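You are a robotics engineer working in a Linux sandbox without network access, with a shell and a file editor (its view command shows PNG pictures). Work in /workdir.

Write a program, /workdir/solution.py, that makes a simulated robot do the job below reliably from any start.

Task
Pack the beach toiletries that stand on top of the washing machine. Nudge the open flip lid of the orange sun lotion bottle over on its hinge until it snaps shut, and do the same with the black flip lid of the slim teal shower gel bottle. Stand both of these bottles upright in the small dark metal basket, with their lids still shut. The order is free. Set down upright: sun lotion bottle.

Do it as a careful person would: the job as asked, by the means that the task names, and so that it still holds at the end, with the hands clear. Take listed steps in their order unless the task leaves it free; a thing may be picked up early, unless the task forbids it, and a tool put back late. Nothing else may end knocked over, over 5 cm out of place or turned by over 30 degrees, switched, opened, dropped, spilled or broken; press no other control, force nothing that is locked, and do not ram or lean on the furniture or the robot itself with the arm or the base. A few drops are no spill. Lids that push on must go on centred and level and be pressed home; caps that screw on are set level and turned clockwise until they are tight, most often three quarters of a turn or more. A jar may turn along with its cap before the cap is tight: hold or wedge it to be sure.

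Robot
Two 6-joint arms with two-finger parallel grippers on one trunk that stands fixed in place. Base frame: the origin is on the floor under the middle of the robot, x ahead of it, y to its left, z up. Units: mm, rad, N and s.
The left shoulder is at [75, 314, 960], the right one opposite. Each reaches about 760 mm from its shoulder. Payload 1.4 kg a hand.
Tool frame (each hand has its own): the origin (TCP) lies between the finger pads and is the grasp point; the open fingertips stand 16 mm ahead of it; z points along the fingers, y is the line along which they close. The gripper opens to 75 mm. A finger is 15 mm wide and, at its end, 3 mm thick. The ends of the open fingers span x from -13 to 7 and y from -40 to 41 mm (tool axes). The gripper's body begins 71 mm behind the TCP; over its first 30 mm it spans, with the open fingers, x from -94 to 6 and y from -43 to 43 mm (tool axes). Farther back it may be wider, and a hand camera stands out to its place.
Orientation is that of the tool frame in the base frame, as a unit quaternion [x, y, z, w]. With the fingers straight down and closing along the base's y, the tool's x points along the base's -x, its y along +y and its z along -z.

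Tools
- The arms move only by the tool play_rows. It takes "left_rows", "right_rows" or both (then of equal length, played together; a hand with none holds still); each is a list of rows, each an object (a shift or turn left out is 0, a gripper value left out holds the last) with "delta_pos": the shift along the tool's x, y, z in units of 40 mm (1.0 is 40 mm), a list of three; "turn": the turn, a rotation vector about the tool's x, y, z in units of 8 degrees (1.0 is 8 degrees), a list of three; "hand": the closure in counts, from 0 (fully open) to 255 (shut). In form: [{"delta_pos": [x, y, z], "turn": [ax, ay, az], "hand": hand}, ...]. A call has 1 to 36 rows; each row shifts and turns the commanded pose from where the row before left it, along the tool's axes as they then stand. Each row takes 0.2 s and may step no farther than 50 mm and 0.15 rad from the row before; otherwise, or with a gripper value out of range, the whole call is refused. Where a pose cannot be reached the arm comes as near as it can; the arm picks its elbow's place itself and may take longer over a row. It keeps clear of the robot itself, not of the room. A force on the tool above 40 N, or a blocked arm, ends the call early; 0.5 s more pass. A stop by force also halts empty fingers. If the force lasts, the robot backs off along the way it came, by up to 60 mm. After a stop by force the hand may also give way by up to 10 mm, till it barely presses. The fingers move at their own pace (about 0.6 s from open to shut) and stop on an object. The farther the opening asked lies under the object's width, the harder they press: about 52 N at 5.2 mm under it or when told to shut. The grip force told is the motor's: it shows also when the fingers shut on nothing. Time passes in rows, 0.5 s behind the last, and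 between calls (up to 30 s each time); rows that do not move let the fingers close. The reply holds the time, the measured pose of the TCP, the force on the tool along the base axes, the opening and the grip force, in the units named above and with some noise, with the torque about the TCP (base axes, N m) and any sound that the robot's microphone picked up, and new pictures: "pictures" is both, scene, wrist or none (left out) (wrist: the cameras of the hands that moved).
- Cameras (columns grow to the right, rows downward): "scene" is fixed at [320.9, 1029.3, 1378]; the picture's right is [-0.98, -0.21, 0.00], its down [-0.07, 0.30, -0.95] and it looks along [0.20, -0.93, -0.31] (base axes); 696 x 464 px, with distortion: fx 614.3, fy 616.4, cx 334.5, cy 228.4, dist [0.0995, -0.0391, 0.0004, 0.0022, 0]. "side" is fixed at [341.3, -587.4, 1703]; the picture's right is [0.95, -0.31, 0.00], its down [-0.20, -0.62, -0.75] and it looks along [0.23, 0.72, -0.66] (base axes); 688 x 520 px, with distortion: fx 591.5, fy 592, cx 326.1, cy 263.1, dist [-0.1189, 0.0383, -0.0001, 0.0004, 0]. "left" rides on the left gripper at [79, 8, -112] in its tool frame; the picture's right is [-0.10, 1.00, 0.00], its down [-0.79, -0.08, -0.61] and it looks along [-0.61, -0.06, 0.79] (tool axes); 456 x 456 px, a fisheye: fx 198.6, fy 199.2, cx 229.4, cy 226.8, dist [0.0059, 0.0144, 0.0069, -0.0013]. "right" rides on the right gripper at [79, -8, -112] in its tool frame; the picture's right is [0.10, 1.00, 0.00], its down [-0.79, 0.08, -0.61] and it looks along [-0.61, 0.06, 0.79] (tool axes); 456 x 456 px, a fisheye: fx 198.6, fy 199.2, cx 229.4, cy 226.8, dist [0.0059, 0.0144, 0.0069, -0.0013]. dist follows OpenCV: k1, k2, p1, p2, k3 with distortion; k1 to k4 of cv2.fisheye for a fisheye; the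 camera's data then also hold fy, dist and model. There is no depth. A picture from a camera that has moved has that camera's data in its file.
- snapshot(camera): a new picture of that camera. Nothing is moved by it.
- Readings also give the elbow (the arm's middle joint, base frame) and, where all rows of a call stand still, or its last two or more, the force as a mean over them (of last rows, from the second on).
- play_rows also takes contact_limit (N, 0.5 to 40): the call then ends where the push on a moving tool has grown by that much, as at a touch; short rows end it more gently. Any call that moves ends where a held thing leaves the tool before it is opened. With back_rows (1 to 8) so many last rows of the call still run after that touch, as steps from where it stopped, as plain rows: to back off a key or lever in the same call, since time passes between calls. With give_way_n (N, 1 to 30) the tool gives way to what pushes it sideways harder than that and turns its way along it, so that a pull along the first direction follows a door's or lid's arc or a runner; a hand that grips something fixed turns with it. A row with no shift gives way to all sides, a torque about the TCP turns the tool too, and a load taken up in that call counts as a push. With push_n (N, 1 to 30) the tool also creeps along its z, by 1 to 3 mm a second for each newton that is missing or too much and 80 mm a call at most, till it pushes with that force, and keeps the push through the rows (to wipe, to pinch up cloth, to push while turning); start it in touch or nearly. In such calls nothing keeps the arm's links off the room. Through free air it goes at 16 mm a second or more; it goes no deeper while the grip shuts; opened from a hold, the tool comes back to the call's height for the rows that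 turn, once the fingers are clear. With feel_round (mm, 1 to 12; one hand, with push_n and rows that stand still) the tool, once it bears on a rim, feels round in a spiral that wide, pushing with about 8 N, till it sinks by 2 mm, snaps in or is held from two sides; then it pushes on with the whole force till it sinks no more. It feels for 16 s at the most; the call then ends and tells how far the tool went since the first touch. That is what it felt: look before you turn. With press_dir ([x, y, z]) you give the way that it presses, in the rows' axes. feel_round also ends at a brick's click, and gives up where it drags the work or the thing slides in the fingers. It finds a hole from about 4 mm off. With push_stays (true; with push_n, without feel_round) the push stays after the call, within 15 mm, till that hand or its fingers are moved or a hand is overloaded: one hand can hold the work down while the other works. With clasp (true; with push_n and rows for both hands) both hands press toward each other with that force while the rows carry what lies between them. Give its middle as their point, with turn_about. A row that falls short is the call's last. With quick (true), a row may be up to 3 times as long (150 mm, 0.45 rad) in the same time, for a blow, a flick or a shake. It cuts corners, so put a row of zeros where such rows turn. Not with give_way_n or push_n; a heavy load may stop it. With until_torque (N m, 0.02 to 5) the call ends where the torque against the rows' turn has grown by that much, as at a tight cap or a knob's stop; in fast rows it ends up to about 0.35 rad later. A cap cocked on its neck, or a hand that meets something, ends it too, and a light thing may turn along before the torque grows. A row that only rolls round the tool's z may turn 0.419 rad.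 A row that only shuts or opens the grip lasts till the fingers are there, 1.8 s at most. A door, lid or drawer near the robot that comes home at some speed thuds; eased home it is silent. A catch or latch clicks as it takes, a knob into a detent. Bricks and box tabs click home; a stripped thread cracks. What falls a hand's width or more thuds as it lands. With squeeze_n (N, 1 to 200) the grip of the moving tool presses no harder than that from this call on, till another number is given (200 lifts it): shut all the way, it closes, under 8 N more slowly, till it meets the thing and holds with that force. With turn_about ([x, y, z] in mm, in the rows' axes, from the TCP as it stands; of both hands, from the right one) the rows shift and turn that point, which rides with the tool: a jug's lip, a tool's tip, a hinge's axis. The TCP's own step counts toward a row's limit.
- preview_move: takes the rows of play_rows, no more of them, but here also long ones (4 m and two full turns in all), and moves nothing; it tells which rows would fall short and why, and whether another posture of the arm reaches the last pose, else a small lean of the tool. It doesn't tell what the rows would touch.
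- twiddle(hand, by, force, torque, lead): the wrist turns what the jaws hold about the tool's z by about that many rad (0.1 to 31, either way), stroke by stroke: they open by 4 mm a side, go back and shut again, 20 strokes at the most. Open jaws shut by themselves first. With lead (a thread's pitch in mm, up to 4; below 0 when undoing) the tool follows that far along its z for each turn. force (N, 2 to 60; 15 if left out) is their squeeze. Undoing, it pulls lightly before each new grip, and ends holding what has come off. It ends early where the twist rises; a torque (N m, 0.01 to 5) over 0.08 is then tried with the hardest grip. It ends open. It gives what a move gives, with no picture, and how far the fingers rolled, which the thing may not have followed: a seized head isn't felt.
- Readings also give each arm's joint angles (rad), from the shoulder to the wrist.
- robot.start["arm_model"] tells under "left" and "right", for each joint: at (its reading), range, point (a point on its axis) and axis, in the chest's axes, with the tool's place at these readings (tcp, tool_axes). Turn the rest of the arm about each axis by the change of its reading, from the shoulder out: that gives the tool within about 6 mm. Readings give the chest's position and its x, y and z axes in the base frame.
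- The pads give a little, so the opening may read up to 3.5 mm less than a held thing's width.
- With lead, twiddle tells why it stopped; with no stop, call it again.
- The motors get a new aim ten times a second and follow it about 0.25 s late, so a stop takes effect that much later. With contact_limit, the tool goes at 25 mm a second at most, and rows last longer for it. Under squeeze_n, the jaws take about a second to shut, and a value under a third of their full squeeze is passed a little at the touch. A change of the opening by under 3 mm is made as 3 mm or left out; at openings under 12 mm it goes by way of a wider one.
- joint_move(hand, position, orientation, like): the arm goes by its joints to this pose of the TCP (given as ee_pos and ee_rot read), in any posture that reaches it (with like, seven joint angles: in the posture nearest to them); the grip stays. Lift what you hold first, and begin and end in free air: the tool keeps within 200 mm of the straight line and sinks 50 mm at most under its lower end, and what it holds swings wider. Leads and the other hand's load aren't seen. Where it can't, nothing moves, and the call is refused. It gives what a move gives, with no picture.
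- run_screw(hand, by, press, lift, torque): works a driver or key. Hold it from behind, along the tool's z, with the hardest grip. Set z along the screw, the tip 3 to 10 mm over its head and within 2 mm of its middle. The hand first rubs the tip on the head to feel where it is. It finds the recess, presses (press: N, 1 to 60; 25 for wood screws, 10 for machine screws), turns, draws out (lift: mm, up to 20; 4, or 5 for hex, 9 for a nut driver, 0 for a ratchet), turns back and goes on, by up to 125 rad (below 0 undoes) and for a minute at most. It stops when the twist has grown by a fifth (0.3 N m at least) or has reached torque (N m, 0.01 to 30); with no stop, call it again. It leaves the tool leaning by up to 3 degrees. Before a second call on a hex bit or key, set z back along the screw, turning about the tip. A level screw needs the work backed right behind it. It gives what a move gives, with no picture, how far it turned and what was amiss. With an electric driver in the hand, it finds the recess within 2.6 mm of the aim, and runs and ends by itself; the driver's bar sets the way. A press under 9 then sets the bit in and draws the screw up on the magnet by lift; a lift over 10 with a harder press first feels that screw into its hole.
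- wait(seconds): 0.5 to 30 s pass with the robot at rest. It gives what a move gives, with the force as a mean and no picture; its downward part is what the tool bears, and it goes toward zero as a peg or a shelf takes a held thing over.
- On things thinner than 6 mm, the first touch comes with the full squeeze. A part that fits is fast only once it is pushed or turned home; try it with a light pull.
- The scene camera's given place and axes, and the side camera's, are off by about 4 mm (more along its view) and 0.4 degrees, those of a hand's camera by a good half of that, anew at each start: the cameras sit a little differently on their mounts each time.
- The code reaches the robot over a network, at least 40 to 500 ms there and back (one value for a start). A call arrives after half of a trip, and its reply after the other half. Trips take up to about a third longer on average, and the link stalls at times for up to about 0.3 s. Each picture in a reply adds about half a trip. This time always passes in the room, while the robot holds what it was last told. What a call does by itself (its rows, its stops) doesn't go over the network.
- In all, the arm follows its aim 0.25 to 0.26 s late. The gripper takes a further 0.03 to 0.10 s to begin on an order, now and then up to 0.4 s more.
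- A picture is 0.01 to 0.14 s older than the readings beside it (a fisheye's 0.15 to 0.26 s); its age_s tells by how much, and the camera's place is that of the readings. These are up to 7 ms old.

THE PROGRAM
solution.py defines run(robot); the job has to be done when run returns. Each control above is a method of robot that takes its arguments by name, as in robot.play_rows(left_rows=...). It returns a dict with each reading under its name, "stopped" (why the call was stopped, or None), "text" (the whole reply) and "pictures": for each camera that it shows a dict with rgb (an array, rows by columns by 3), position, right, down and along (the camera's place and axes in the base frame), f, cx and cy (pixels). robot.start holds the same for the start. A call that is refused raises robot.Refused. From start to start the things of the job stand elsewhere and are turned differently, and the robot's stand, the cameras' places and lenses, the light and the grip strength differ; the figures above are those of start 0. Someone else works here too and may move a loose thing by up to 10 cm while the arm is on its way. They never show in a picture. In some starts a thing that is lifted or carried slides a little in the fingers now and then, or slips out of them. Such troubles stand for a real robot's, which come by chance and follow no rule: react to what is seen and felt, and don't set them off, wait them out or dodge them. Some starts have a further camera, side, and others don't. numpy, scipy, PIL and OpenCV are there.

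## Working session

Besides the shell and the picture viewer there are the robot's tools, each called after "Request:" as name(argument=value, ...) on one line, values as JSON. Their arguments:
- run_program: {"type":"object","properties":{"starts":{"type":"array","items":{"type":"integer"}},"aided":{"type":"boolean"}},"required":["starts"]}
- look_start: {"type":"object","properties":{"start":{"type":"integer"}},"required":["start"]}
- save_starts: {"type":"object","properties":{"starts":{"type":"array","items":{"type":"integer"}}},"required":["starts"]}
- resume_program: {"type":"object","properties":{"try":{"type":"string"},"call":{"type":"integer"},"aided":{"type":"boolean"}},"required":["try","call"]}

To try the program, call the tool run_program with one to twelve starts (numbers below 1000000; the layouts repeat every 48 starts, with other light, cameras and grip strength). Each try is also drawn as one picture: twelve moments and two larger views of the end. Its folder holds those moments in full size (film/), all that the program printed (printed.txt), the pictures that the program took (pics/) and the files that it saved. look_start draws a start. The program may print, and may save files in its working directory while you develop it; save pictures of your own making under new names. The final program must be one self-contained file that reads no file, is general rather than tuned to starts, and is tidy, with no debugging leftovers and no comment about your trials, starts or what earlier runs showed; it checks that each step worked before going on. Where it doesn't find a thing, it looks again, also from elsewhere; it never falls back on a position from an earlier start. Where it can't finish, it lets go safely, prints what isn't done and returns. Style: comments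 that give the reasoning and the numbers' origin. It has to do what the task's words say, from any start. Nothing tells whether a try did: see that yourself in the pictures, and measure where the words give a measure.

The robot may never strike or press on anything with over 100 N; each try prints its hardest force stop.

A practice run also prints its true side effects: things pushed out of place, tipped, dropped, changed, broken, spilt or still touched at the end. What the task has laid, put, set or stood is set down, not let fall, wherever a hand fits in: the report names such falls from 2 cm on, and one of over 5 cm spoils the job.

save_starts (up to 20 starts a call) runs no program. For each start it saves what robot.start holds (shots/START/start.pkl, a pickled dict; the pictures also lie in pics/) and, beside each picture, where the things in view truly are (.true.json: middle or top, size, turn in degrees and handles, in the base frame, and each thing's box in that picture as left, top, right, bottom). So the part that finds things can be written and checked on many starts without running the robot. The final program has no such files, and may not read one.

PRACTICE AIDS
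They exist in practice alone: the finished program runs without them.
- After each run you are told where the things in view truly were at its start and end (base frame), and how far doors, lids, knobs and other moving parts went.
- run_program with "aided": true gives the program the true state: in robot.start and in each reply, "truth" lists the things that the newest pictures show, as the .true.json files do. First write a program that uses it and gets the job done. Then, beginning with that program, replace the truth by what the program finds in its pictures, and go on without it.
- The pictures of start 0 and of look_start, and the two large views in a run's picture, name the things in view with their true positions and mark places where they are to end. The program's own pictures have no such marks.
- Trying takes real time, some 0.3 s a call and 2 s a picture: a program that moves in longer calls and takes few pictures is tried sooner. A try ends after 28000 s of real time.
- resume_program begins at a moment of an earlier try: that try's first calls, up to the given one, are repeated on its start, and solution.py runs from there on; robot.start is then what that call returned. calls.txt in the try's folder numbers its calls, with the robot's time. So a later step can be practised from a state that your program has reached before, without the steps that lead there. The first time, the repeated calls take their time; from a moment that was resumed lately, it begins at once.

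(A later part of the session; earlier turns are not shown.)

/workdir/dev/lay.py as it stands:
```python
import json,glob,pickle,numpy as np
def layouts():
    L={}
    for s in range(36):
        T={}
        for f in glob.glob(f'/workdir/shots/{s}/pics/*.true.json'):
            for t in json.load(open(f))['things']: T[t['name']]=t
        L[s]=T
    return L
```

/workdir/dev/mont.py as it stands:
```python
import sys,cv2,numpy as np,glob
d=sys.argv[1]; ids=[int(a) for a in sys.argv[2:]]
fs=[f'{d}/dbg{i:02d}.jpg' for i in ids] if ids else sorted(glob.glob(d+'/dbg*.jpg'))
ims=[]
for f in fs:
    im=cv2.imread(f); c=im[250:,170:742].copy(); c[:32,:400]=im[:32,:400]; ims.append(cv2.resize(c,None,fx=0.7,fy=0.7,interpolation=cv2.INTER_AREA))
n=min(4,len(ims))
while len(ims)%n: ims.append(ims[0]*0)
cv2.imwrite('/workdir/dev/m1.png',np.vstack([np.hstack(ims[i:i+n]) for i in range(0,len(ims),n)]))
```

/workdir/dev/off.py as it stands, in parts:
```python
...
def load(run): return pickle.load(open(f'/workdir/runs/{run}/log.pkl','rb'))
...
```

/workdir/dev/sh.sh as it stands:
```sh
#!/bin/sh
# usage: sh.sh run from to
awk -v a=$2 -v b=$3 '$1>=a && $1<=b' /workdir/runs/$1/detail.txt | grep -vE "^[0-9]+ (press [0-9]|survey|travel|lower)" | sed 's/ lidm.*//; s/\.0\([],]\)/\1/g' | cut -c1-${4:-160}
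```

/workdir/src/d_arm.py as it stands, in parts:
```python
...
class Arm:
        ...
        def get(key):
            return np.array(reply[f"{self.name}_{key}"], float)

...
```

```bash
cd /workdir/dev; ./sh.sh 024_start8 85 600 175 | grep -v "watch" | cut -c1-175
```

```text
89 basket bas [600, 21, 830] sh [0.63] err [10, 5] yaw -0
89 grasp plan 1.0 25.0 20 0.96
93 observe sun [689, 239, 829] sh [0.73] err [16, 7, -21] yaw -2 lean 0.1 true tilt 0 foot 850.0 lid -0.0 dbg4
97 observe sun [687, 236, 828] sh [0.58] err [13, 3, -22] yaw -1 lean 0.1 true tilt 0 foot 850.0 lid -0.0 dbg5
108 observe sun [687, 234, 827] sh [0.55] err [13, 2, -23] yaw 1 lean 0.1 true tilt 0 foot 850.0 lid -0.0 dbg6
112 gripped 27.3
116 hold sun [684, 230, 830] sh [0.69, 0.48] err [12, 2, -20] yaw -1 lean 2.9 true tilt 2 foot 850.0 lid 0.0 w27.3 sag 0 g120 dbg7
129 hold sun [673, 208, 872] sh [0.45, 0.55] err [18, 0, -3] yaw -2 lean 14.3 true tilt 3 foot 871.0 lid 0.0 w27.3 sag 0 g103 dbg8
135 hold sun [680, 208, 849] sh [0.53, 0.39] err [18, 1, -5] yaw -1 lean 4.8 true tilt 11 foot 848.0 lid 0.0 w27.3 sag -2 g104 dbg9
160 hold sun [686, 211, 882] sh [0.53, 0.68] err [17, -1, -4] yaw 0 lean 3.0 true tilt 16 foot 880.0 lid 0.0 w27.3 sag -2 g103 dbg10
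162 place plan 1.00 [563, 59, 938] yaw -7
162 carry plan 16.66 [562.77, 208.29, 985.52] [562.77, 59.4, 985.52]
168 hold sun [656, 207, 871] sh [0.54, 0.4] err [17, 1, -9] yaw -1 lean 1.1 true tilt 12 foot 875.0 lid 0.0 w27.3 sag -5 g108 dbg11
174 hold sun [639, 214, 872] sh [0.36, 0.85] err [16, 1, -16] yaw -1 lean 13.6 true tilt 11 foot 881.0 lid 0.0 w27.3 sag -5 g114 dbg12
180 hold sun [593, 208, 873] sh [0.38, 0.88] err [13, 4, -12] yaw -0 lean 3.4 true tilt 4 foot 883.0 lid 0.0 w27.3 sag -5 g113 dbg13
187 hold sun [556, 191, 882] sh [0.48, 0.61] err [15, 4, -10] yaw 2 lean 7.8 true tilt 1 foot 891.0 lid 0.0 w27.3 sag -5 g111 dbg14
194 hold sun [566, 148, 881] sh [0.45, 0.68] err [18, 2, -11] yaw 2 lean 1.1 true tilt 9 foot 887.0 lid 0.0 w27.3 sag -7 g110 dbg15
201 hold sun [574, 104, 873] sh [0.37, 0.78] err [13, 2, -12] yaw -1 lean 8.3 true tilt 8 foot 880.0 lid 0.0 w27.3 sag -9 g110 dbg16
207 hold sun [566, 71, 873] sh [0.34, 0.9] err [14, 3, -10] yaw -2 lean 0.9 true tilt 1 foot 883.0 lid 0.0 w27.3 sag -9 g111 dbg17
212 hold sun [562, 58, 872] sh [0.35, 0.87] err [13, 4, -11] yaw -1 lean 0.8 true tilt 2 foot 882.0 lid 0.0 w27.3 sag -9 g111 dbg18
231 hold sun [565, 55, 844] sh [0.44, 0.72] err [13, 2, -10] yaw -4 lean 3.4 true tilt 1 foot 854.0 lid 0.0 w27.3 sag -9 g110 dbg19
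242 hold sun [564, 54, 845] sh [0.38, 0.74] err [14, 2, -10] yaw -4 lean 0.8 true tilt 3 foot 854.0 lid 0.0 w27.3 sag -9 g109 dbg20
254 basket bas [588, 16, 849] sh [0.7, 0.8, 0.64, 0.68] err [-3, 3] yaw -0
259 basket bas [591, 18, 859] sh [0.54] err [-0, 5] yaw -0
259 grasp plan 0.98 10.0 20 40.86
263 observe sho [699, -162, 859] sh [0.62] err [1, -1, 9] yaw 1 lean 0.2 true tilt 0 foot 850.0 lid -0.0 dbg21
267 observe sho [697, -161, 860] sh [0.6] err [-2, 0, 10] yaw 1 lean 0.4 true tilt 0 foot 850.0 lid -0.0 dbg22
277 observe sho [695, -162, 862] sh [0.48] err [-3, -1, 12] yaw 1 lean 0.3 true tilt 0 foot 850.0 lid -0.0 dbg23
285 **  {'stopped in row 1 (right hand)': 'the held thing left the tool; the commanded pose is now the measured one'} stopped in row 1 (right hand): the held thing left the to
285 trouble plan the right arm fell short: stopped in row 1 (right hand): the held thing left the tool; the commanded pose is now the measured one
289 hold sho [686, -168, 864] sh [0.47, 0.4] err [-2, -2, 14] yaw -2 lean 2.9 true tilt 1 foot 850.0 lid -0.0 w29.1 sag 0 g124 dbg24
294 hold sho [689, -168, 864] sh [0.43, 0.52] err [-4, -5, 12] yaw -1 lean 1.4 true tilt 2 foot 850.0 lid 0.0 w29.1 sag 0 g124 dbg25
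302 hold sho [687, -168, 863] sh [0.44, 0.47] err [-4, -3, 13] yaw 1 lean 0.5 true tilt 1 foot 850.0 lid -0.0 w28.9 sag 0 g124 dbg26
307 setback plan the right arm fell short: stopped in row 1 (right hand): the held thing left the tool; the commanded pose is now the measured one
314 basket bas [587, 16, 849] sh [0.54, 0.79, 0.64, 0.68] err [-4, 3] yaw -0
319 basket bas [591, 17, 860] sh [0.52] err [0, 4] yaw -0
319 grasp plan 0.99 5.0 20 2.21
323 observe sho [692, -167, 858] sh [0.55] err [1, -2, 8] yaw -2 lean 0.3 true tilt 0 foot 850.0 lid -0.0 dbg27
328 observe sho [690, -166, 859] sh [0.51] err [-1, -1, 9] yaw -2 lean 0.3 true tilt 0 foot 850.0 lid -0.0 dbg28
337 observe sho [687, -166, 862] sh [0.51] err [-5, -1, 12] yaw -1 lean 0.4 true tilt 0 foot 850.0 lid -0.0 dbg29
346 gripped 30.9
350 hold sho [700, -163, 854] sh [0.4, 0.41] err [6, 0, 4] yaw -15 lean 2.0 true tilt 0 foot 850.0 lid -0.0 w30.7 sag 0 g130 dbg30
360 hold sho [697, -147, 863] sh [0.31, 0.6] err [4, 0, -6] yaw -10 lean 1.6 true tilt 2 foot 867.0 lid -0.0 w30.7 sag 0 g139 dbg31
369 hold sho [698, -145, 889] sh [0.37, 0.56] err [2, -1, -6] yaw -9 lean 1.3 true tilt 2 foot 894.0 lid -0.0 w30.7 sag 0 g140 dbg32
371 place plan 1.00 [557, -17, 998] yaw 31
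371 carry plan 25.86 [556.62, -143.56, 1045.72] [556.62, -16.63, 1045.72]
377 hold sho [665, -145, 902] sh [0.35, 0.75] err [0, -1, -10] yaw -8 lean 0.6 true tilt 0 foot 912.0 lid -0.0 w30.7 sag 0 g144 dbg33
377 trouble plan the shower gel bottle has slid in the fingers
381 hold sho [665, -146, 900] sh [0.35, 0.74] err [0, -1, -13] yaw -6 lean 0.6 true tilt 0 foot 912.0 lid -0.0 w30.7 sag 0 g146 dbg34
388 hold sho [669, -146, 904] sh [0.34, 0.67] err [2, -1, -15] yaw -9 lean 0.2 true tilt 1 foot 919.0 lid -0.0 w30.7 sag 0 g149 dbg35
409 hold sho [688, -141, 848] sh [0.18, 0.54] err [10, -2, -3] yaw -11 lean 6.5 true tilt 1 foot 850.0 lid -0.0 w30.4 sag 0 g137 dbg36
420 hold sho [689, -140, 839] sh [0.24, 0.45] err [9, -2, -13] yaw -13 lean 0.8 true tilt 4 foot 850.0 lid -0.0 w30.4 sag 0 g144 dbg37
425 setback plan the shower gel bottle has slid in the fingers
432 basket bas [588, 16, 849] sh [0.82, 0.79, 0.61, 0.67] err [-3, 3] yaw -0
437 basket bas [591, 16, 859] sh [0.53] err [-0, 3] yaw -0
437 grasp plan 1.0 -5.0 20 0.16
441 observe sho [677, -141, 859] sh [0.57] err [4, -1, 9] yaw -1 lean 0.1 true tilt 0 foot 850.0 lid -0.0 dbg38
445 observe sho [673, -142, 859] sh [0.51] err [1, -3, 9] yaw -1 lean 0.2 true tilt 0 foot 850.0 lid -0.0 dbg39
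455 observe sho [671, -144, 861] sh [0.43] err [-2, -4, 11] yaw 0 lean 0.2 true tilt 0 foot 850.0 lid -0.0 dbg40
462 gripped 29.9
466 hold sho [671, -144, 862] sh [0.49, 0.37] err [-2, -4, 12] yaw -3 lean 0.8 true tilt 1 foot 850.0 lid -0.0 w29.9 sag 0 g123 dbg41
478 hold sho [681, -127, 886] sh [0.36, 0.33] err [2, -1, 12] yaw -6 lean 3.1 true tilt 2 foot 873.0 lid -0.0 w29.9 sag 0 g123 dbg42
491 hold sho [670, -125, 896] sh [0.38, 0.63] err [2, -3, -6] yaw -6 lean 1.2 true tilt 1 foot 902.0 lid -0.0 w29.9 sag 0 g142 dbg43
491 trouble plan the shower gel bottle has slid in the fingers
495 hold sho [669, -125, 894] sh [0.35, 0.6] err [1, -3, -10] yaw -5 lean 0.9 true tilt 1 foot 904.0 lid -0.0 w29.9 sag 0 g146 dbg44
505 hold sho [672, -124, 880] sh [0.37, 0.66] err [2, 0, -7] yaw -5 lean 0.3 true tilt 0 foot 887.0 lid -0.0 w29.9 sag 0 g142 dbg45
521 hold sho [674, -124, 840] sh [0.33, 0.41] err [1, -2, -10] yaw -4 lean 0.8 true tilt 0 foot 850.0 lid -0.0 w29.9 sag 0 g145 dbg46
526 setback plan the shower gel bottle has slid in the fingers
533 basket bas [588, 18, 850] sh [0.68, 0.72, 0.52, 0.66] err [-3, 5] yaw -0
538 basket bas [591, 16, 859] sh [0.51] err [0, 3] yaw -0
538 grasp plan 0.95 -5.0 20 0.06
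542 observe sho [678, -124, 859] sh [0.5] err [5, -2, 9] yaw -0 lean 0.1 true tilt 0 foot 850.0 lid -0.0 dbg47
547 observe sho [674, -123, 859] sh [0.49] err [1, -1, 9] yaw 1 lean 0.3 true tilt 0 foot 850.0 lid -0.0 dbg48
556 observe sho [671, -125, 861] sh [0.4] err [-2, -3, 11] yaw 0 lean 0.2 true tilt 0 foot 850.0 lid -0.0 dbg49
564 gripped 29.9
568 hold sho [676, -125, 836] sh [0.35, 0.44] err [2, -3, -14] yaw -4 lean 1.1 true tilt 1 foot 850.0 lid -0.0 w29.9 sag 0 g147 dbg50
568 trouble plan the shower gel bottle has slid in the fingers
572 hold sho [679, -125, 842] sh [0.34, 0.41] err [5, -2, -9] yaw -9 lean 0.7 true tilt 1 foot 850.0 lid -0.0 w29.9 sag 0 g142 dbg51
577 hold sho [674, -125, 839] sh [0.29, 0.52] err [2, -3, -11] yaw -5 lean 0.6 true tilt 1 foot 850.0 lid -0.0 w29.9 sag 0 g144 dbg52
585 hold sho [680, -127, 837] sh [0.35, 0.54] err [0, -1, -13] yaw -4 lean 0.1 true tilt 1 foot 850.0 lid -0.0 w29.9 sag 0 g146 dbg53
590 setback plan the shower gel bottle has slid in the fingers
597 basket bas [586, 18, 850] sh [0.47, 0.76, 0.6, 0.67] err [-5, 5] yaw -0
```

View /workdir/runs/024_start8/film.png

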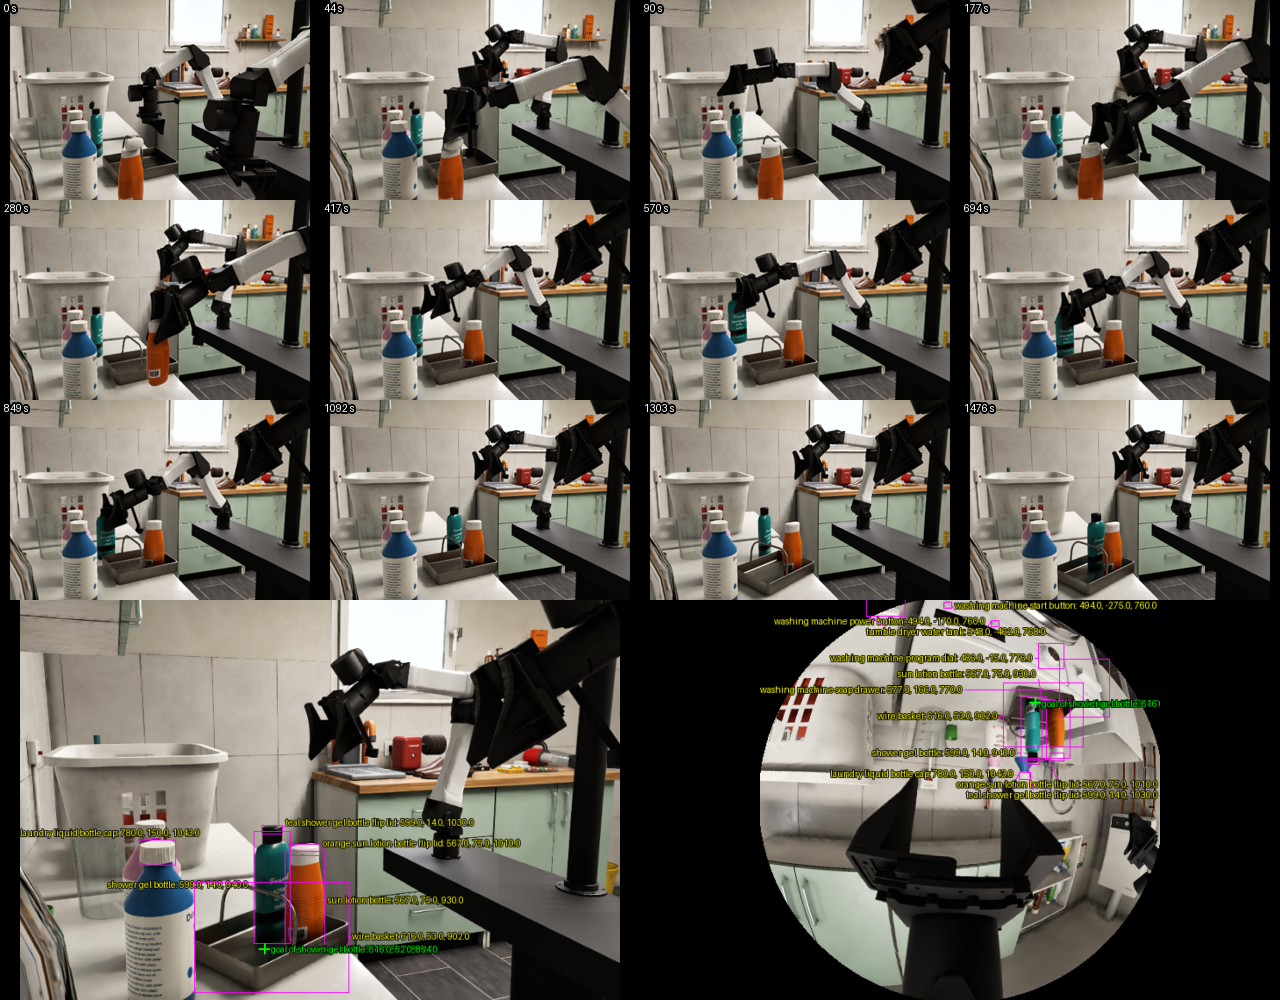

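```bash
cd /workdir/dev; python3 mont.py ../runs/024_start8 7 8 9 10 41 43 49 50; cat t18.py; cat t19.py
```

```text
from off import *
import os
if not os.path.exists('/workdir/dev/sv.pkl'):
    D=[]
    for s in STARTS:
        arms,views,T=survey_views(s); D.append((views,T))
    pickle.dump(D,open('/workdir/dev/sv.pkl','wb'))
D=pickle.load(open('/workdir/dev/sv.pkl','rb'))
def test(thing,name):
    E=[];S=[]
    for views,T in D:
        t=T[name]; T0=pose(spin(t['yaw']),[*(t.get('top') or t['centre'])[:2],850]); e=[];s=[]
        for v in views[:2]:
            P=T0
            for _ in range(2): P,_,sh=fit(thing,P,[v],[12,12,12,.3,.3,2],.1)
            ray=unit(T0[:3,3]+[0,0,20 if name[0]=='t' else 80]-v.pos); e.append((P-T0)[:3,3]@ray); s.append(sh[0])
        E.append(e);S.append(s)
    return np.array(E),np.array(S)
def make(dt,db,r,top=35,bot=1):
    K=Basket(); t=np.linspace(0,np.pi/2,5); arc=np.stack([np.cos(t),np.sin(t)],-1)
    K.tray=np.array([[sx*x,sy*y,z] for d,z in((db,bot),(dt,top)) for x,y in K.HALF-d-r+r*arc for sx in(-1,1) for sy in(-1,1)]); return K
close=[]
for run in('021_start2','021_start3','021_start4','021_start5','021_start7','022_start0','022_start4'):
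    log=load(run); J=Job(Replay(log))
    for l in open(f'/workdir/runs/{run}/detail.txt'):
        if ' basket bas' in l and l.split(' sh ')[1].split(']')[0].count(',')==0:
            i=int(l.split()[0]); A=J.arms[log[i][1]['camera']=='right']; close.append((look_at(log,i,A),truth_of(log,i+1)['top basket']))
for a in((0,0,10),(0,0,7,33,3),(0,0,7,34,2),(0,0,5,34,2),(0,0,7,35,3),(0,1.5,7,34,2),(.5,.5,7,33,2),(0,0,7,32,1),(0,0,7,33,1),(-1,0,7,32,3)):
    K=make(*a); E,S=test(K,'top basket'); R=[]
    for v,t in close:
        T0=P=pose(spin(t['yaw']),[*t['top'][:2],850])
        for _ in range(2): P,_,sh=fit(K,P,[v],[12,12,12,.3,.3,2],.1)
        R.append([*(P-T0)[:3,3],100*sh[0]])
    print(a,np.median(E,0).round(1),S.mean(0).round(3),np.mean(R,0).round(1))
from off import *
from lay import layouts
import glob
L=layouts(); names=set()
for s in L: names|=set(L[s])
print(names)
for s in range(36):
    T=L[s]; d=np.array(T['washing machine program dial']['pivot'][:2])
    f=lambda n,k='centre': '%4d,%4d'%tuple(np.array(T[n][k][:2])-d)
    print(s,d.astype(int),'or',f('sun lotion bottle'),'te',f('shower gel bottle'),'bk',f('top basket','top'),end=' | ' if s%2==0 else '\n')
# jug: rectify a survey onto the worktop
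D=pickle.load(open('/workdir/dev/sv.pkl','rb')); ims=[]
for views,T in D[:4]:
    d=np.array(T['washing machine program dial']['pivot'][:2]) if 'washing machine program dial' in T else 0
    G=np.stack(np.meshgrid(np.arange(420,-40,-1.5),np.arange(340,-480,-1.5),indexing='ij'),-1)
    v=views[3] if len(views)>3 else views[1]
    im=np.uint8(sample(v.colour,v.project(on_worktop(G+d))))[:,:,::-1].copy()
    for x in range(0,401,100): im[int((420-x)/1.5),::4]=(0,0,255)
    for y in range(-400,301,100): im[::4,int((340-y)/1.5)]=(0,0,255)
    ims.append(im)
cv2.imwrite('dev/m1.png',tile(ims,2))
```

View /workdir/dev/m1.png

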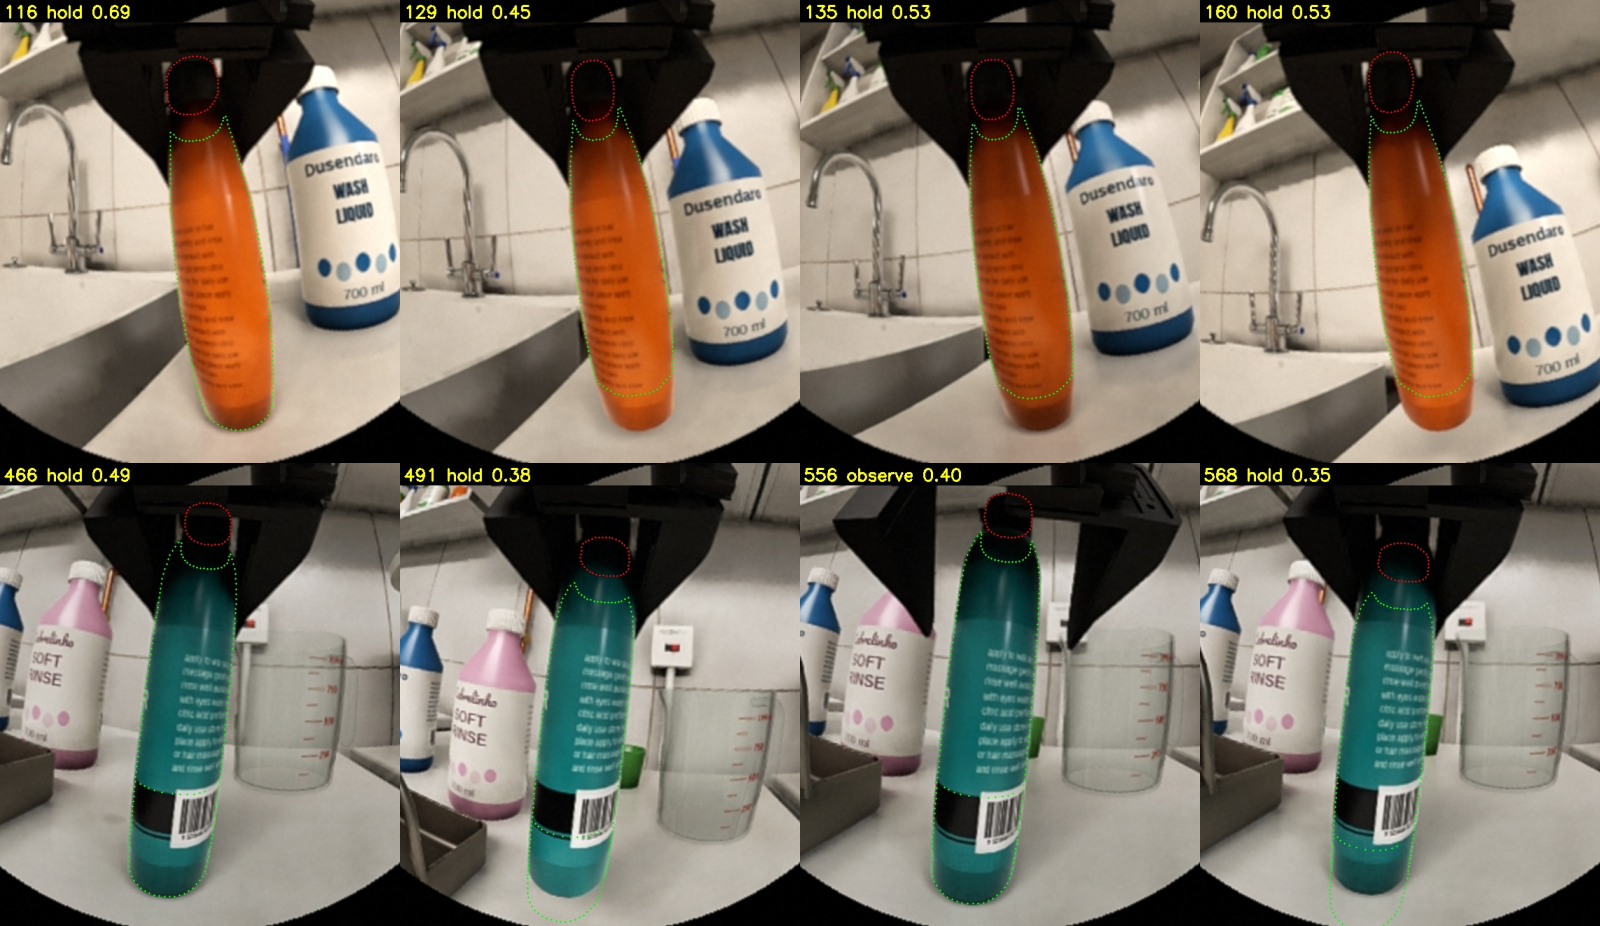

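```bash
cd /workdir/dev; ./sh.sh 024_start8 720 990 175 | cut -c1-165; python3 - <<'E'
from off import *
log=load('024_start8'); last=None
for i,(n,k,r) in enumerate(log):
    for t in r.get('truth',[]) or []:
        if t['name']=='top basket':
            s=(tuple(np.round(t['top'][:2])),round(t['yaw']))
            if s!=last: print(i,n,r.get('time'),s, r.get('right_ee_pos')); last=s
E
```

```text
720 setback plan the shower gel bottle has slid in the fingers
727 basket bas [587, 16, 849] sh [0.63, 0.61, 0.61, 0.65] err [-4, 3] yaw -0
732 basket bas [591, 17, 859] sh [0.5] err [0, 4] yaw -0
732 grasp plan 0.99 10.0 20 0.99
736 observe sho [572, -109, 860] sh [0.6] err [1, 1, 10] yaw -1 lean 0.1 true tilt 0 foot 850.0 lid -0.0 dbg66
744 observe sho [569, -109, 860] sh [0.56] err [-1, 1, 10] yaw -0 lean 0.2 true tilt 0 foot 850.0 lid -0.0 dbg67
753 observe sho [567, -111, 861] sh [0.48] err [-4, -0, 11] yaw -1 lean 0.2 true tilt 0 foot 850.0 lid -0.0 dbg68
759 watch [0.6] [0.7] [-9.63, 25, 6.89] 90.09
760 gripped 29.9
764 hold sho [568, -111, 862] sh [0.42, 0.48] err [-1, -0, 11] yaw -2 lean 1.1 true tilt 0 foot 850.0 lid -0.0 w29.9 sag 0 g121 dbg69
775 hold sho [579, -107, 888] sh [0.5, 0.46] err [-2, -1, 13] yaw -3 lean 1.9 true tilt 3 foot 874.0 lid -0.0 w29.9 sag 0 g121 dbg70
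787 hold sho [592, -102, 905] sh [0.42, 0.54] err [-2, -1, 13] yaw -3 lean 0.8 true tilt 1 foot 892.0 lid -0.0 w29.9 sag 2 g121 dbg71
788 place plan 1.00 [561, -15, 987] yaw 31
788 carry plan 27.45 [558.63, -98.1, 1034.77] [561.17, -14.61, 1034.77]
795 hold sho [556, -100, 917] sh [0.44, 0.57] err [-1, 1, 13] yaw -3 lean 0.4 true tilt 1 foot 903.0 lid -0.0 w29.9 sag 2 g121 dbg72
795 watch [0.84] [0.61] [10.11, 2.41, -20.6] 89.66
795 place plan 0.73 [628, -35, 987] yaw 70
795 carry plan 27.8 [592.65, -126.69, 1034.82] [628.05, -34.97, 1034.82]
804 hold sho [582, -119, 918] sh [0.51, 0.55] err [-2, -3, 12] yaw -2 lean 0.9 true tilt 2 foot 905.0 lid -0.0 w29.9 sag 2 g121 dbg73
804 watch [0.83] [0.82] [0.75, 0.71, 0.3] 0.16
813 hold sho [605, -91, 913] sh [0.44, 0.45] err [-3, 1, 11] yaw -3 lean 0.8 true tilt 1 foot 901.0 lid -0.0 w29.9 sag 2 g121 dbg74
813 watch [0.84] [0.85] [0.93, 1.23, 1] 0.42
819 hold sho [613, -64, 915] sh [0.44, 0.45] err [-3, -1, 12] yaw -3 lean 1.7 true tilt 1 foot 903.0 lid -0.0 w29.9 sag 0 g121 dbg75
819 watch [0.78] [0.21] [7.79, 17.35, 1.07] 8.0
819 place plan 0.48 [656, -15, 986] yaw 61
819 carry plan 22.85 [655.58, -14.98, 1034.11]
826 hold sho [646, -31, 916] sh [0.44, 0.32] err [-4, -2, 13] yaw 1 lean 1.0 true tilt 1 foot 902.0 lid -0.0 w29.9 sag 0 g120 dbg76
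826 watch [0.82] [0.13] [17.77, 23.04, -0.88] 13.79
826 place plan -0.27 [629, -23, 986] yaw 52
826 trouble plan there is no room to set the shower gel bottle down
830 hold sho [649, -23, 917] sh [0.3, 0.3] err [-2, 1, 13] yaw -7 lean 4.5 true tilt 1 foot 902.0 lid -0.0 w29.9 sag 0 g120 dbg77
842 hold sho [593, -124, 914] sh [0.47, 0.56] err [-3, -3, 14] yaw -1 lean 3.5 true tilt 4 foot 898.0 lid -0.0 w29.9 sag 0 g120 dbg78
858 hold sho [602, -116, 862] sh [0.49, 0.44] err [-5, -3, 12] yaw -1 lean 1.6 true tilt 1 foot 850.0 lid -0.0 w29.9 sag 2 g120 dbg79
863 setback plan there is no room to set the shower gel bottle down
870 basket bas [612, 55, 849] sh [0.73, 0.7, 0.57, 0.74] err [-4, 3] yaw -1
875 basket bas [616, 56, 859] sh [0.68] err [-0, 4] yaw -0
875 grasp plan 1.0 10.0 20 20.16
879 observe sho [608, -113, 861] sh [0.58] err [2, 1, 10] yaw -0 lean 0.0 true tilt 0 foot 850.0 lid -0.0 dbg80
887 observe sho [605, -112, 860] sh [0.58] err [-1, 2, 10] yaw 1 lean 0.2 true tilt 0 foot 850.0 lid -0.0 dbg81
899 observe sho [603, -115, 862] sh [0.46] err [-3, -1, 12] yaw 0 lean 0.2 true tilt 0 foot 850.0 lid -0.0 dbg82
906 watch [0.78] [0.76] [0.13, -0.38, -0.04] -0.0
907 gripped 29.9
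911 hold sho [613, -111, 852] sh [0.35, 0.41] err [7, 2, 2] yaw -13 lean 1.0 true tilt 0 foot 850.0 lid -0.0 w29.9 sag 0 g133 dbg83
922 hold sho [615, -95, 874] sh [0.42, 0.45] err [7, 5, 3] yaw -13 lean 0.5 true tilt 0 foot 870.0 lid -0.0 w29.9 sag 0 g132 dbg84
934 hold sho [612, -92, 899] sh [0.38, 0.65] err [6, 4, 5] yaw -12 lean 0.4 true tilt 0 foot 894.0 lid -0.0 w29.9 sag 0 g131 dbg85
935 place plan 1.00 [596, 13, 987] yaw 33
935 carry plan 27.21 [595.86, 12.56, 1034.59]
941 hold sho [613, -60, 911] sh [0.31, 0.58] err [8, 5, 1] yaw -11 lean 3.0 true tilt 1 foot 910.0 lid -0.0 w29.9 sag 0 g135 dbg86
941 watch [0.82] [0.81] [0.31, -0.24, 0.18] 0.0
948 hold sho [602, -20, 905] sh [0.27, 0.49] err [6, 4, 3] yaw -9 lean 0.7 true tilt 2 foot 902.0 lid -0.0 w29.9 sag 0 g133 dbg87
948 watch [0.76] [0.75] [1.36, -0.21, 0.36] -0.03
954 hold sho [597, 10, 910] sh [0.35, 0.43] err [3, 3, 9] yaw -8 lean 1.3 true tilt 1 foot 901.0 lid -0.0 w29.9 sag 0 g128 dbg88
954 watch [0.84] [0.86] [0.77, -0.08, 0.95] -0.09
977 hold sho [595, 12, 868] sh [0.45, 0.24] err [-0, -1, 14] yaw -1 lean 1.6 true tilt 1 foot 854.0 lid -0.0 w29.6 sag 0 g122 dbg89
989 basket bas [613, 56, 849] sh [0.76, 0.65, 0.5, 0.65] err [-3, 4] yaw -1
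0 start 0.0 ((np.float64(590.0), np.float64(16.0)), 97) [397.9, -302.9, 884.6]
197 play_rows 312.3 ((np.float64(591.0), np.float64(14.0)), 97) [401.3, -257.6, 1134.8]
201 snapshot None ((np.float64(591.0), np.float64(13.0)), 97) None
809 play_rows 1212.2 ((np.float64(591.0), np.float64(14.0)), 97) [609.2, -88.3, 1034.2]
814 play_rows 1219.1 ((np.float64(595.0), np.float64(23.0)), 102) [616.0, -75.2, 1034.5]
815 play_rows 1220.8 ((np.float64(598.0), np.float64(29.0)), 105) [617.7, -57.6, 1035.6]
820 play_rows 1228.1 ((np.float64(602.0), np.float64(34.0)), 108) [621.9, -47.8, 1032.4]
821 play_rows 1229.7 ((np.float64(610.0), np.float64(44.0)), 114) [634.8, -35.9, 1032.9]
822 play_rows 1231.1 ((np.float64(616.0), np.float64(52.0)), 119) [646.8, -26.4, 1036.4]
```

```bash
cd /workdir/dev; cat > t22.py <<'E'
from off import *
import glob,os
for d in sorted(glob.glob('/workdir/runs/0*_*')):
    run=d.split('/')[-1]
    if not os.path.exists(d+'/log.pkl'): continue
    try: log=load(run)
    except Exception as e: continue
    last={}; pos={}
    for i,(n,k,r) in enumerate(log):
        if not isinstance(r,dict): continue
        for h in('left','right'):
            if h+'_ee_pos' in r: pos[h]=np.array(r[h+'_ee_pos'])
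        for t in r.get('truth',[]) or []:
            p=t.get('centre') or t.get('top')
            if p is None or 'lid' in t['name'] or 'cap' in t['name']: continue
            p=np.array(p,float); nm=t['name']
            if nm in last:
                j,q,yaw=last[nm]; dd=np.linalg.norm((p-q)[:2]); near=min(np.linalg.norm(pos[h]-p) for h in pos)
                if dd>15 and near>(130 if nm=='top basket' else 80): print(run,j,i,n,r.get('time'),nm,q.round(),'->',p.round(),yaw,t.get('yaw'),'hand dist %.0f'%near,{h:pos[h].round().tolist() for h in pos})
            last[nm]=(i,p,t.get('yaw'))
E
python3 t22.py | cut -c1-250; grep -il "moved\|someone" ../runs/*/printed.txt | head
```

```text
../runs/015_start0/printed.txtTraceback (most recent call last):
  File "/workdir/dev/t22.py", line 9, in <module>
    for i,(n,k,r) in enumerate(log):
          ^^^^^^^
ValueError: too many values to unpack (expected 3)
```

```bash
cd /workdir/dev; sed -i 's/    for i,(n,k,r) in enumerate(log):/    if len(log[0])!=3: continue\n    for i,(n,k,r) in enumerate(log):/' t22.py; python3 t22.py | cut -c1-250; grep -i "moved\|someone" ../runs/*/printed.txt | head; cat ../runs/024_start8/printed.txt
```

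```text
011_start0 93 94 play_rows 107.7 shower gel bottle [ 667. -182.  936.] -> [ 649. -193.  938.] -28.0 -27.0 hand dist 104 {'left': [403.0, 260.0, 1117.0], 'right': [656.0, -237.0, 1032.0]}
011_start0 96 97 play_rows 110.5 shower gel bottle [ 649. -193.  938.] -> [ 554. -197.  867.] -27.0 -83.0 hand dist 165 {'left': [403.0, 260.0, 1117.0], 'right': [582.0, -177.0, 1029.0]}
013_start27 48 49 play_rows 56.4 sun lotion bottle [564. 203. 926.] -> [126. 317.  17.] 61.0 -63.0 hand dist 1087 {'left': [377.0, 263.0, 1073.0], 'right': [399.0, -261.0, 1117.0]}
020_start1 179 180 play_rows 219.7 sun lotion bottle [596. -25. 930.] -> [611.  -7. 930.] 150.0 152.0 hand dist 211 {'left': [402.0, 261.0, 1136.0], 'right': [562.0, 10.0, 1134.0]}
021_start3 112 113 play_rows 196.8 sun lotion bottle [575. 281. 947.] -> [582. 262. 945.] 51.0 40.0 hand dist 80 {'left': [586.0, 266.0, 1025.0], 'right': [400.0, -260.0, 1136.0]}
021_start3 113 114 play_rows 198.6 sun lotion bottle [582. 262. 945.] -> [592. 249. 945.] 40.0 29.0 hand dist 82 {'left': [596.0, 254.0, 1026.0], 'right': [400.0, -260.0, 1136.0]}
021_start3 114 115 play_rows 201.0 sun lotion bottle [592. 249. 945.] -> [600. 232. 945.] 29.0 18.0 hand dist 83 {'left': [605.0, 240.0, 1028.0], 'right': [400.0, -260.0, 1136.0]}
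021_start3 117 118 play_rows 206.9 sun lotion bottle [615. 212. 951.] -> [631. 185. 962.] -3.0 -15.0 hand dist 84 {'left': [634.0, 193.0, 1046.0], 'right': [400.0, -260.0, 1136.0]}
021_start3 121 122 play_rows 214.6 sun lotion bottle [657. 155. 960.] -> [670. 142. 963.] -48.0 -59.0 hand dist 85 {'left': [674.0, 145.0, 1048.0], 'right': [400.0, -260.0, 1136.0]}
021_start3 122 123 play_rows 216.4 sun lotion bottle [670. 142. 963.] -> [630. 146. 950.] -59.0 -59.0 hand dist 86 {'left': [636.0, 146.0, 1036.0], 'right': [400.0, -260.0, 1136.0]}
022_start0 264 265 play_rows 286.6 shower gel bottle [652.  62. 942.] -> [668.  60. 940.] 33.0 21.0 hand dist 83 {'left': [410.0, 257.0, 1131.0], 'right': [661.0, 55.0, 1023.0]}
022_start3 301 302 play_rows 491.8 shower gel bottle [ 468. -126.  933.] -> [330. -52. 256.] -158.0 -166.0 hand dist 786 {'left': [400.0, 260.0, 1135.0], 'right': [482.0, -142.0, 1022.0]}
022_start3 302 303 play_rows 493.6 shower gel bottle [330. -52. 256.] -> [262. -37.  17.] -166.0 -14.0 hand dist 1043 {'left': [400.0, 260.0, 1135.0], 'right': [459.0, -156.0, 1034.0]}
../runs/015_start0/printed.txt:Refused: row 1 steps farther than a row can; nothing moved
Setback: the left arm cannot reach that far.
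Setback: the right arm fell short: stopped in row 1 (right hand): the held thing left the tool; the commanded pose is now the measured one.
Setback: the shower gel bottle has slid in the fingers.
Setback: the shower gel bottle has slid in the fingers.
Setback: the shower gel bottle has slid in the fingers.
Setback: the shower gel bottle has slid in the fingers.
Setback: there is no room to set the shower gel bottle down.
Done: both bottles stand shut in the basket.
```

```bash
cd /workdir/dev; cat > t23.py <<'E'
from off import *
import glob,os
for d in sorted(glob.glob('/workdir/runs/0*_*')):
    run=d.split('/')[-1]
    if not os.path.exists(d+'/log.pkl'): print(run,'nolog',end='; '); continue
    try: log=load(run)
    except Exception as e: continue
    if len(log[0])!=3: continue
    last=None; pos={}; out=[]
    for i,(n,k,r) in enumerate(log):
        for h in('left','right'):
            if h+'_ee_pos' in r: pos[h]=np.array(r[h+'_ee_pos'])
        for t in r.get('truth',[]) or []:
            if t['name']=='top basket':
                p=np.array(t['top'][:2])
                if last is not None and np.linalg.norm(p-last[0])>4: out.append((i,n,r.get('time'),last[0].round().tolist(),p.round().tolist(),last[1],t['yaw'],[pos[h].round().tolist() for h in pos]))
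                last=p,t['yaw']
    for o in out: print('\n',run,*o,end='')
E
python3 t23.py | sed 's/\.0\([],]\)/\1/g' | cut -c1-250
```

```text
003_start4 nolog; 005_start4 nolog; 010_start0 nolog; 015_start0 nolog; 016_start0 nolog; 017_start0 nolog; 018_start3 nolog; 019_start3 nolog; 
 021_start3 117 play_rows 204.8 [587, 99] [589, 93] 112.0 109.0 [[619, 217, 1035], [400, -260, 1136]]
 021_start3 118 play_rows 206.9 [589, 93] [591, 88] 109.0 107.0 [[634, 193, 1046], [400, -260, 1136]]
 024_start8 814 play_rows 1219.1 [591, 14] [595, 23] 97.0 102.0 [[401, 259, 1135], [616, -75, 1034]]
 024_start8 815 play_rows 1220.8 [595, 23] [598, 29] 102.0 105.0 [[401, 259, 1135], [618, -58, 1036]]
 024_start8 820 play_rows 1228.1 [598, 29] [602, 34] 105.0 108.0 [[401, 259, 1135], [622, -48, 1032]]
 024_start8 821 play_rows 1229.7 [602, 34] [610, 44] 108.0 114.0 [[401, 259, 1135], [635, -36, 1033]]
 024_start8 822 play_rows 1231.1 [610, 44] [616, 52] 114.0 119.0 [[401, 259, 1135], [647, -26, 1036]]
```

```bash
cd /workdir/runs; for r in 017_start0 018_start3 019_start3 020_start1 020_start3; do echo == $r; ls $r | grep -v dbg | tr '\n' ' '; cat $r/printed.txt | cut -c1-200 | tail -5; grep " basket " $r/detail.txt | cut -c1-120; done; ls -d /workdir/runs/0[01]* | tr '\n' ' ' | sed 's#/workdir/runs/##g'
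```

```text
== 017_start0
calls.txt film film.png printed.txt solution.py pre 34.4 read [ 615.2  344.9 1026.4] lead [-0.    0.04  0.04  0.19 -0.01  0.02] F [2. 0. 9.] lid 7.3 tilt 2 [594.0, 350.0]
pulse8 36.0 read [ 614.9  347.1 1026.1] lead [ 0.    0.04  0.03  0.2  -0.01  0.02] F [ 0. -0.  9.] lid 7.2 tilt 1 [594.0, 350.0]
pulse12 37.5 read [ 615.5  348.1 1025.9] lead [ 0.    0.04  0.04  0.19 -0.01  0.01] F [-2.  0. 10.] lid 7.1 tilt 1 [594.0, 350.0]
   [call 8 t=39.6] {'stopped in row 5 (left hand)': 'the arm was blocked (hand on something outside); the commanded pose is now the measured one'} stopped in row 5 (left hand): the arm was blocked (ha
stopped 39.6 read [ 616.4  348.3 1038.7] lead [ 0.    0.04  0.04  0.23 -0.01  0.01] F [-0.  0.  0.] lid 8.1 tilt 0 [593.0, 351.0]
== 018_start3
calls.txt film film.png printed.txt solution.py pulse7 55.4 read [ 600.8  294.  1015.5] lead [-0.    0.04  0.05  0.12 -0.01 -0.01] F [0. 0. 6.] lid 6.9 tilt 0 [564.0, 294.0]
pulse9 57.5 read [ 600.8  293.5 1015.5] lead [-0.    0.04  0.05  0.13 -0.01 -0.01] F [-2.  1.  8.] lid 7.0 tilt 0 [564.0, 294.0]
pulse11 59.7 read [ 600.5  294.3 1015.4] lead [-0.    0.04  0.05  0.14 -0.01 -0.01] F [-1. -0.  9.] lid 7.0 tilt 0 [563.0, 294.0]
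pulse13 61.7 read [ 600.8  293.3 1015.4] lead [-0.    0.04  0.05  0.14 -0.01 -0.01] F [-4.  1.  7.] lid 6.9 tilt 0 [563.0, 294.0]
pulse15 63.8 read [ 600.8  294.7 1015.3] lead [-0.    0.04  0.05  0.14 -0.01 -0.01] F [-3. -2.  8.] lid 6.9 tilt 0 [564.0, 294.0]
== 019_start3
calls.txt film film.png printed.txt solution.py pulse12 54.7 read [ 600.7  293.8 1015.2] lead [-0.    0.04  0.05  0.13 -0.01 -0.01] F [-4.  0.  7.] lid 6.9 tilt 0 [564.0, 294.0]
pulse15 57.3 read [ 599.8  293.4 1015.5] lead [-0.    0.05  0.05  0.13 -0.01 -0.01] F [-1.  1.  6.] lid 7.1 tilt 0 [563.0, 294.0]
pulse18 60.1 read [ 600.9  292.9 1015.6] lead [-0.01  0.04  0.05  0.14 -0.02 -0.01] F [-3.  2.  6.] lid 7.0 tilt 0 [564.0, 294.0]
   [call 10 t=62.2] {'heard': 'click', 'stopped in row 5 (left hand)': 'the arm was blocked (hand on something outside); the commanded pose is now the measured one'} stopped in row 5 (left hand): the 
stopped 62.2 read [ 599.6  295.8 1016.9] lead [-0.    0.04  0.03  0.17 -0.02  0.  ] F [-4.  0.  2.] lid -0.0 tilt 3 [563.0, 298.0]
== 020_start1
calls.txt detail.txt film film.png log.pkl pics printed.txt solution.py 81 grasp plan 0.76 -40.0 8 48.42
106 place plan 1.00 [598.0, -32.0, 963.0] yaw 12
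138 grasp plan 0.44 -60.0 20 23.31
174 place plan 0.68 [591.0, 58.0, 974.0] yaw 8
SETBACK the shower gel bottle is not where it was
10 basket  [611.0, 6.0, 850.0] sh [0.72, 0.88, 0.82, 0.31] err [8.0, 7.0] yaw 0
81 basket  [610.0, 5.0, 851.0] sh [0.78, 0.92, 0.83, 0.36] err [7.0, 6.0] yaw 0
138 basket  [605.0, -11.0, 848.0] sh [0.81, 0.78, 0.34, 0.2] err [2.0, -10.0] yaw 0
== 020_start3
calls.txt detail.txt film film.png log.pkl pics printed.txt solution.py    [call 46 t=89.5] {'right hand out of reach, approached as far as the arm can': 'row 13 (row 13: the arm would meet the other arm; short by 14.0 mm and 0.07 rad)'} 
48 press plan 1.0 123.26 -55.0 -28.0
   [call 49 t=93.2] {'right hand out of reach, approached as far as the arm can': 'row 1 (row 1: the arm would meet the other arm; short by 13.0 mm and 0.017 rad)'} 
   [call 50 t=94.5] {'right hand out of reach, approached as far as the arm can': 'row 1 (row 1: the arm would meet the other arm; short by 6.0 mm and 0.017 rad)'} 
SETBACK the right arm cannot reach that far
10 basket  [593.0, 94.0, 844.0] sh [0.92, 0.67, 0.57, 0.67] err [6.0, -5.0] yaw -1
003_start4 004_start4 005_start4 006_start0 006_start1 006_start10 006_start13 006_start18 006_start2 006_start20 006_start21 006_start3 006_start30 006_start6 006_start8 007_start0 008_start0 009_start0 010_start0 011_start0 012_start3 013_start1 013_start14 013_start16 013_start27 013_start29 013_start5 014_start1 014_start16 015_start0 016_start0 017_start0 018_start3 019_start3 grep: 017_start0/detail.txt: No such file or directory
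grep: 018_start3/detail.txt: No such file or directory
grep: 019_start3/detail.txt: No such file or directory
```

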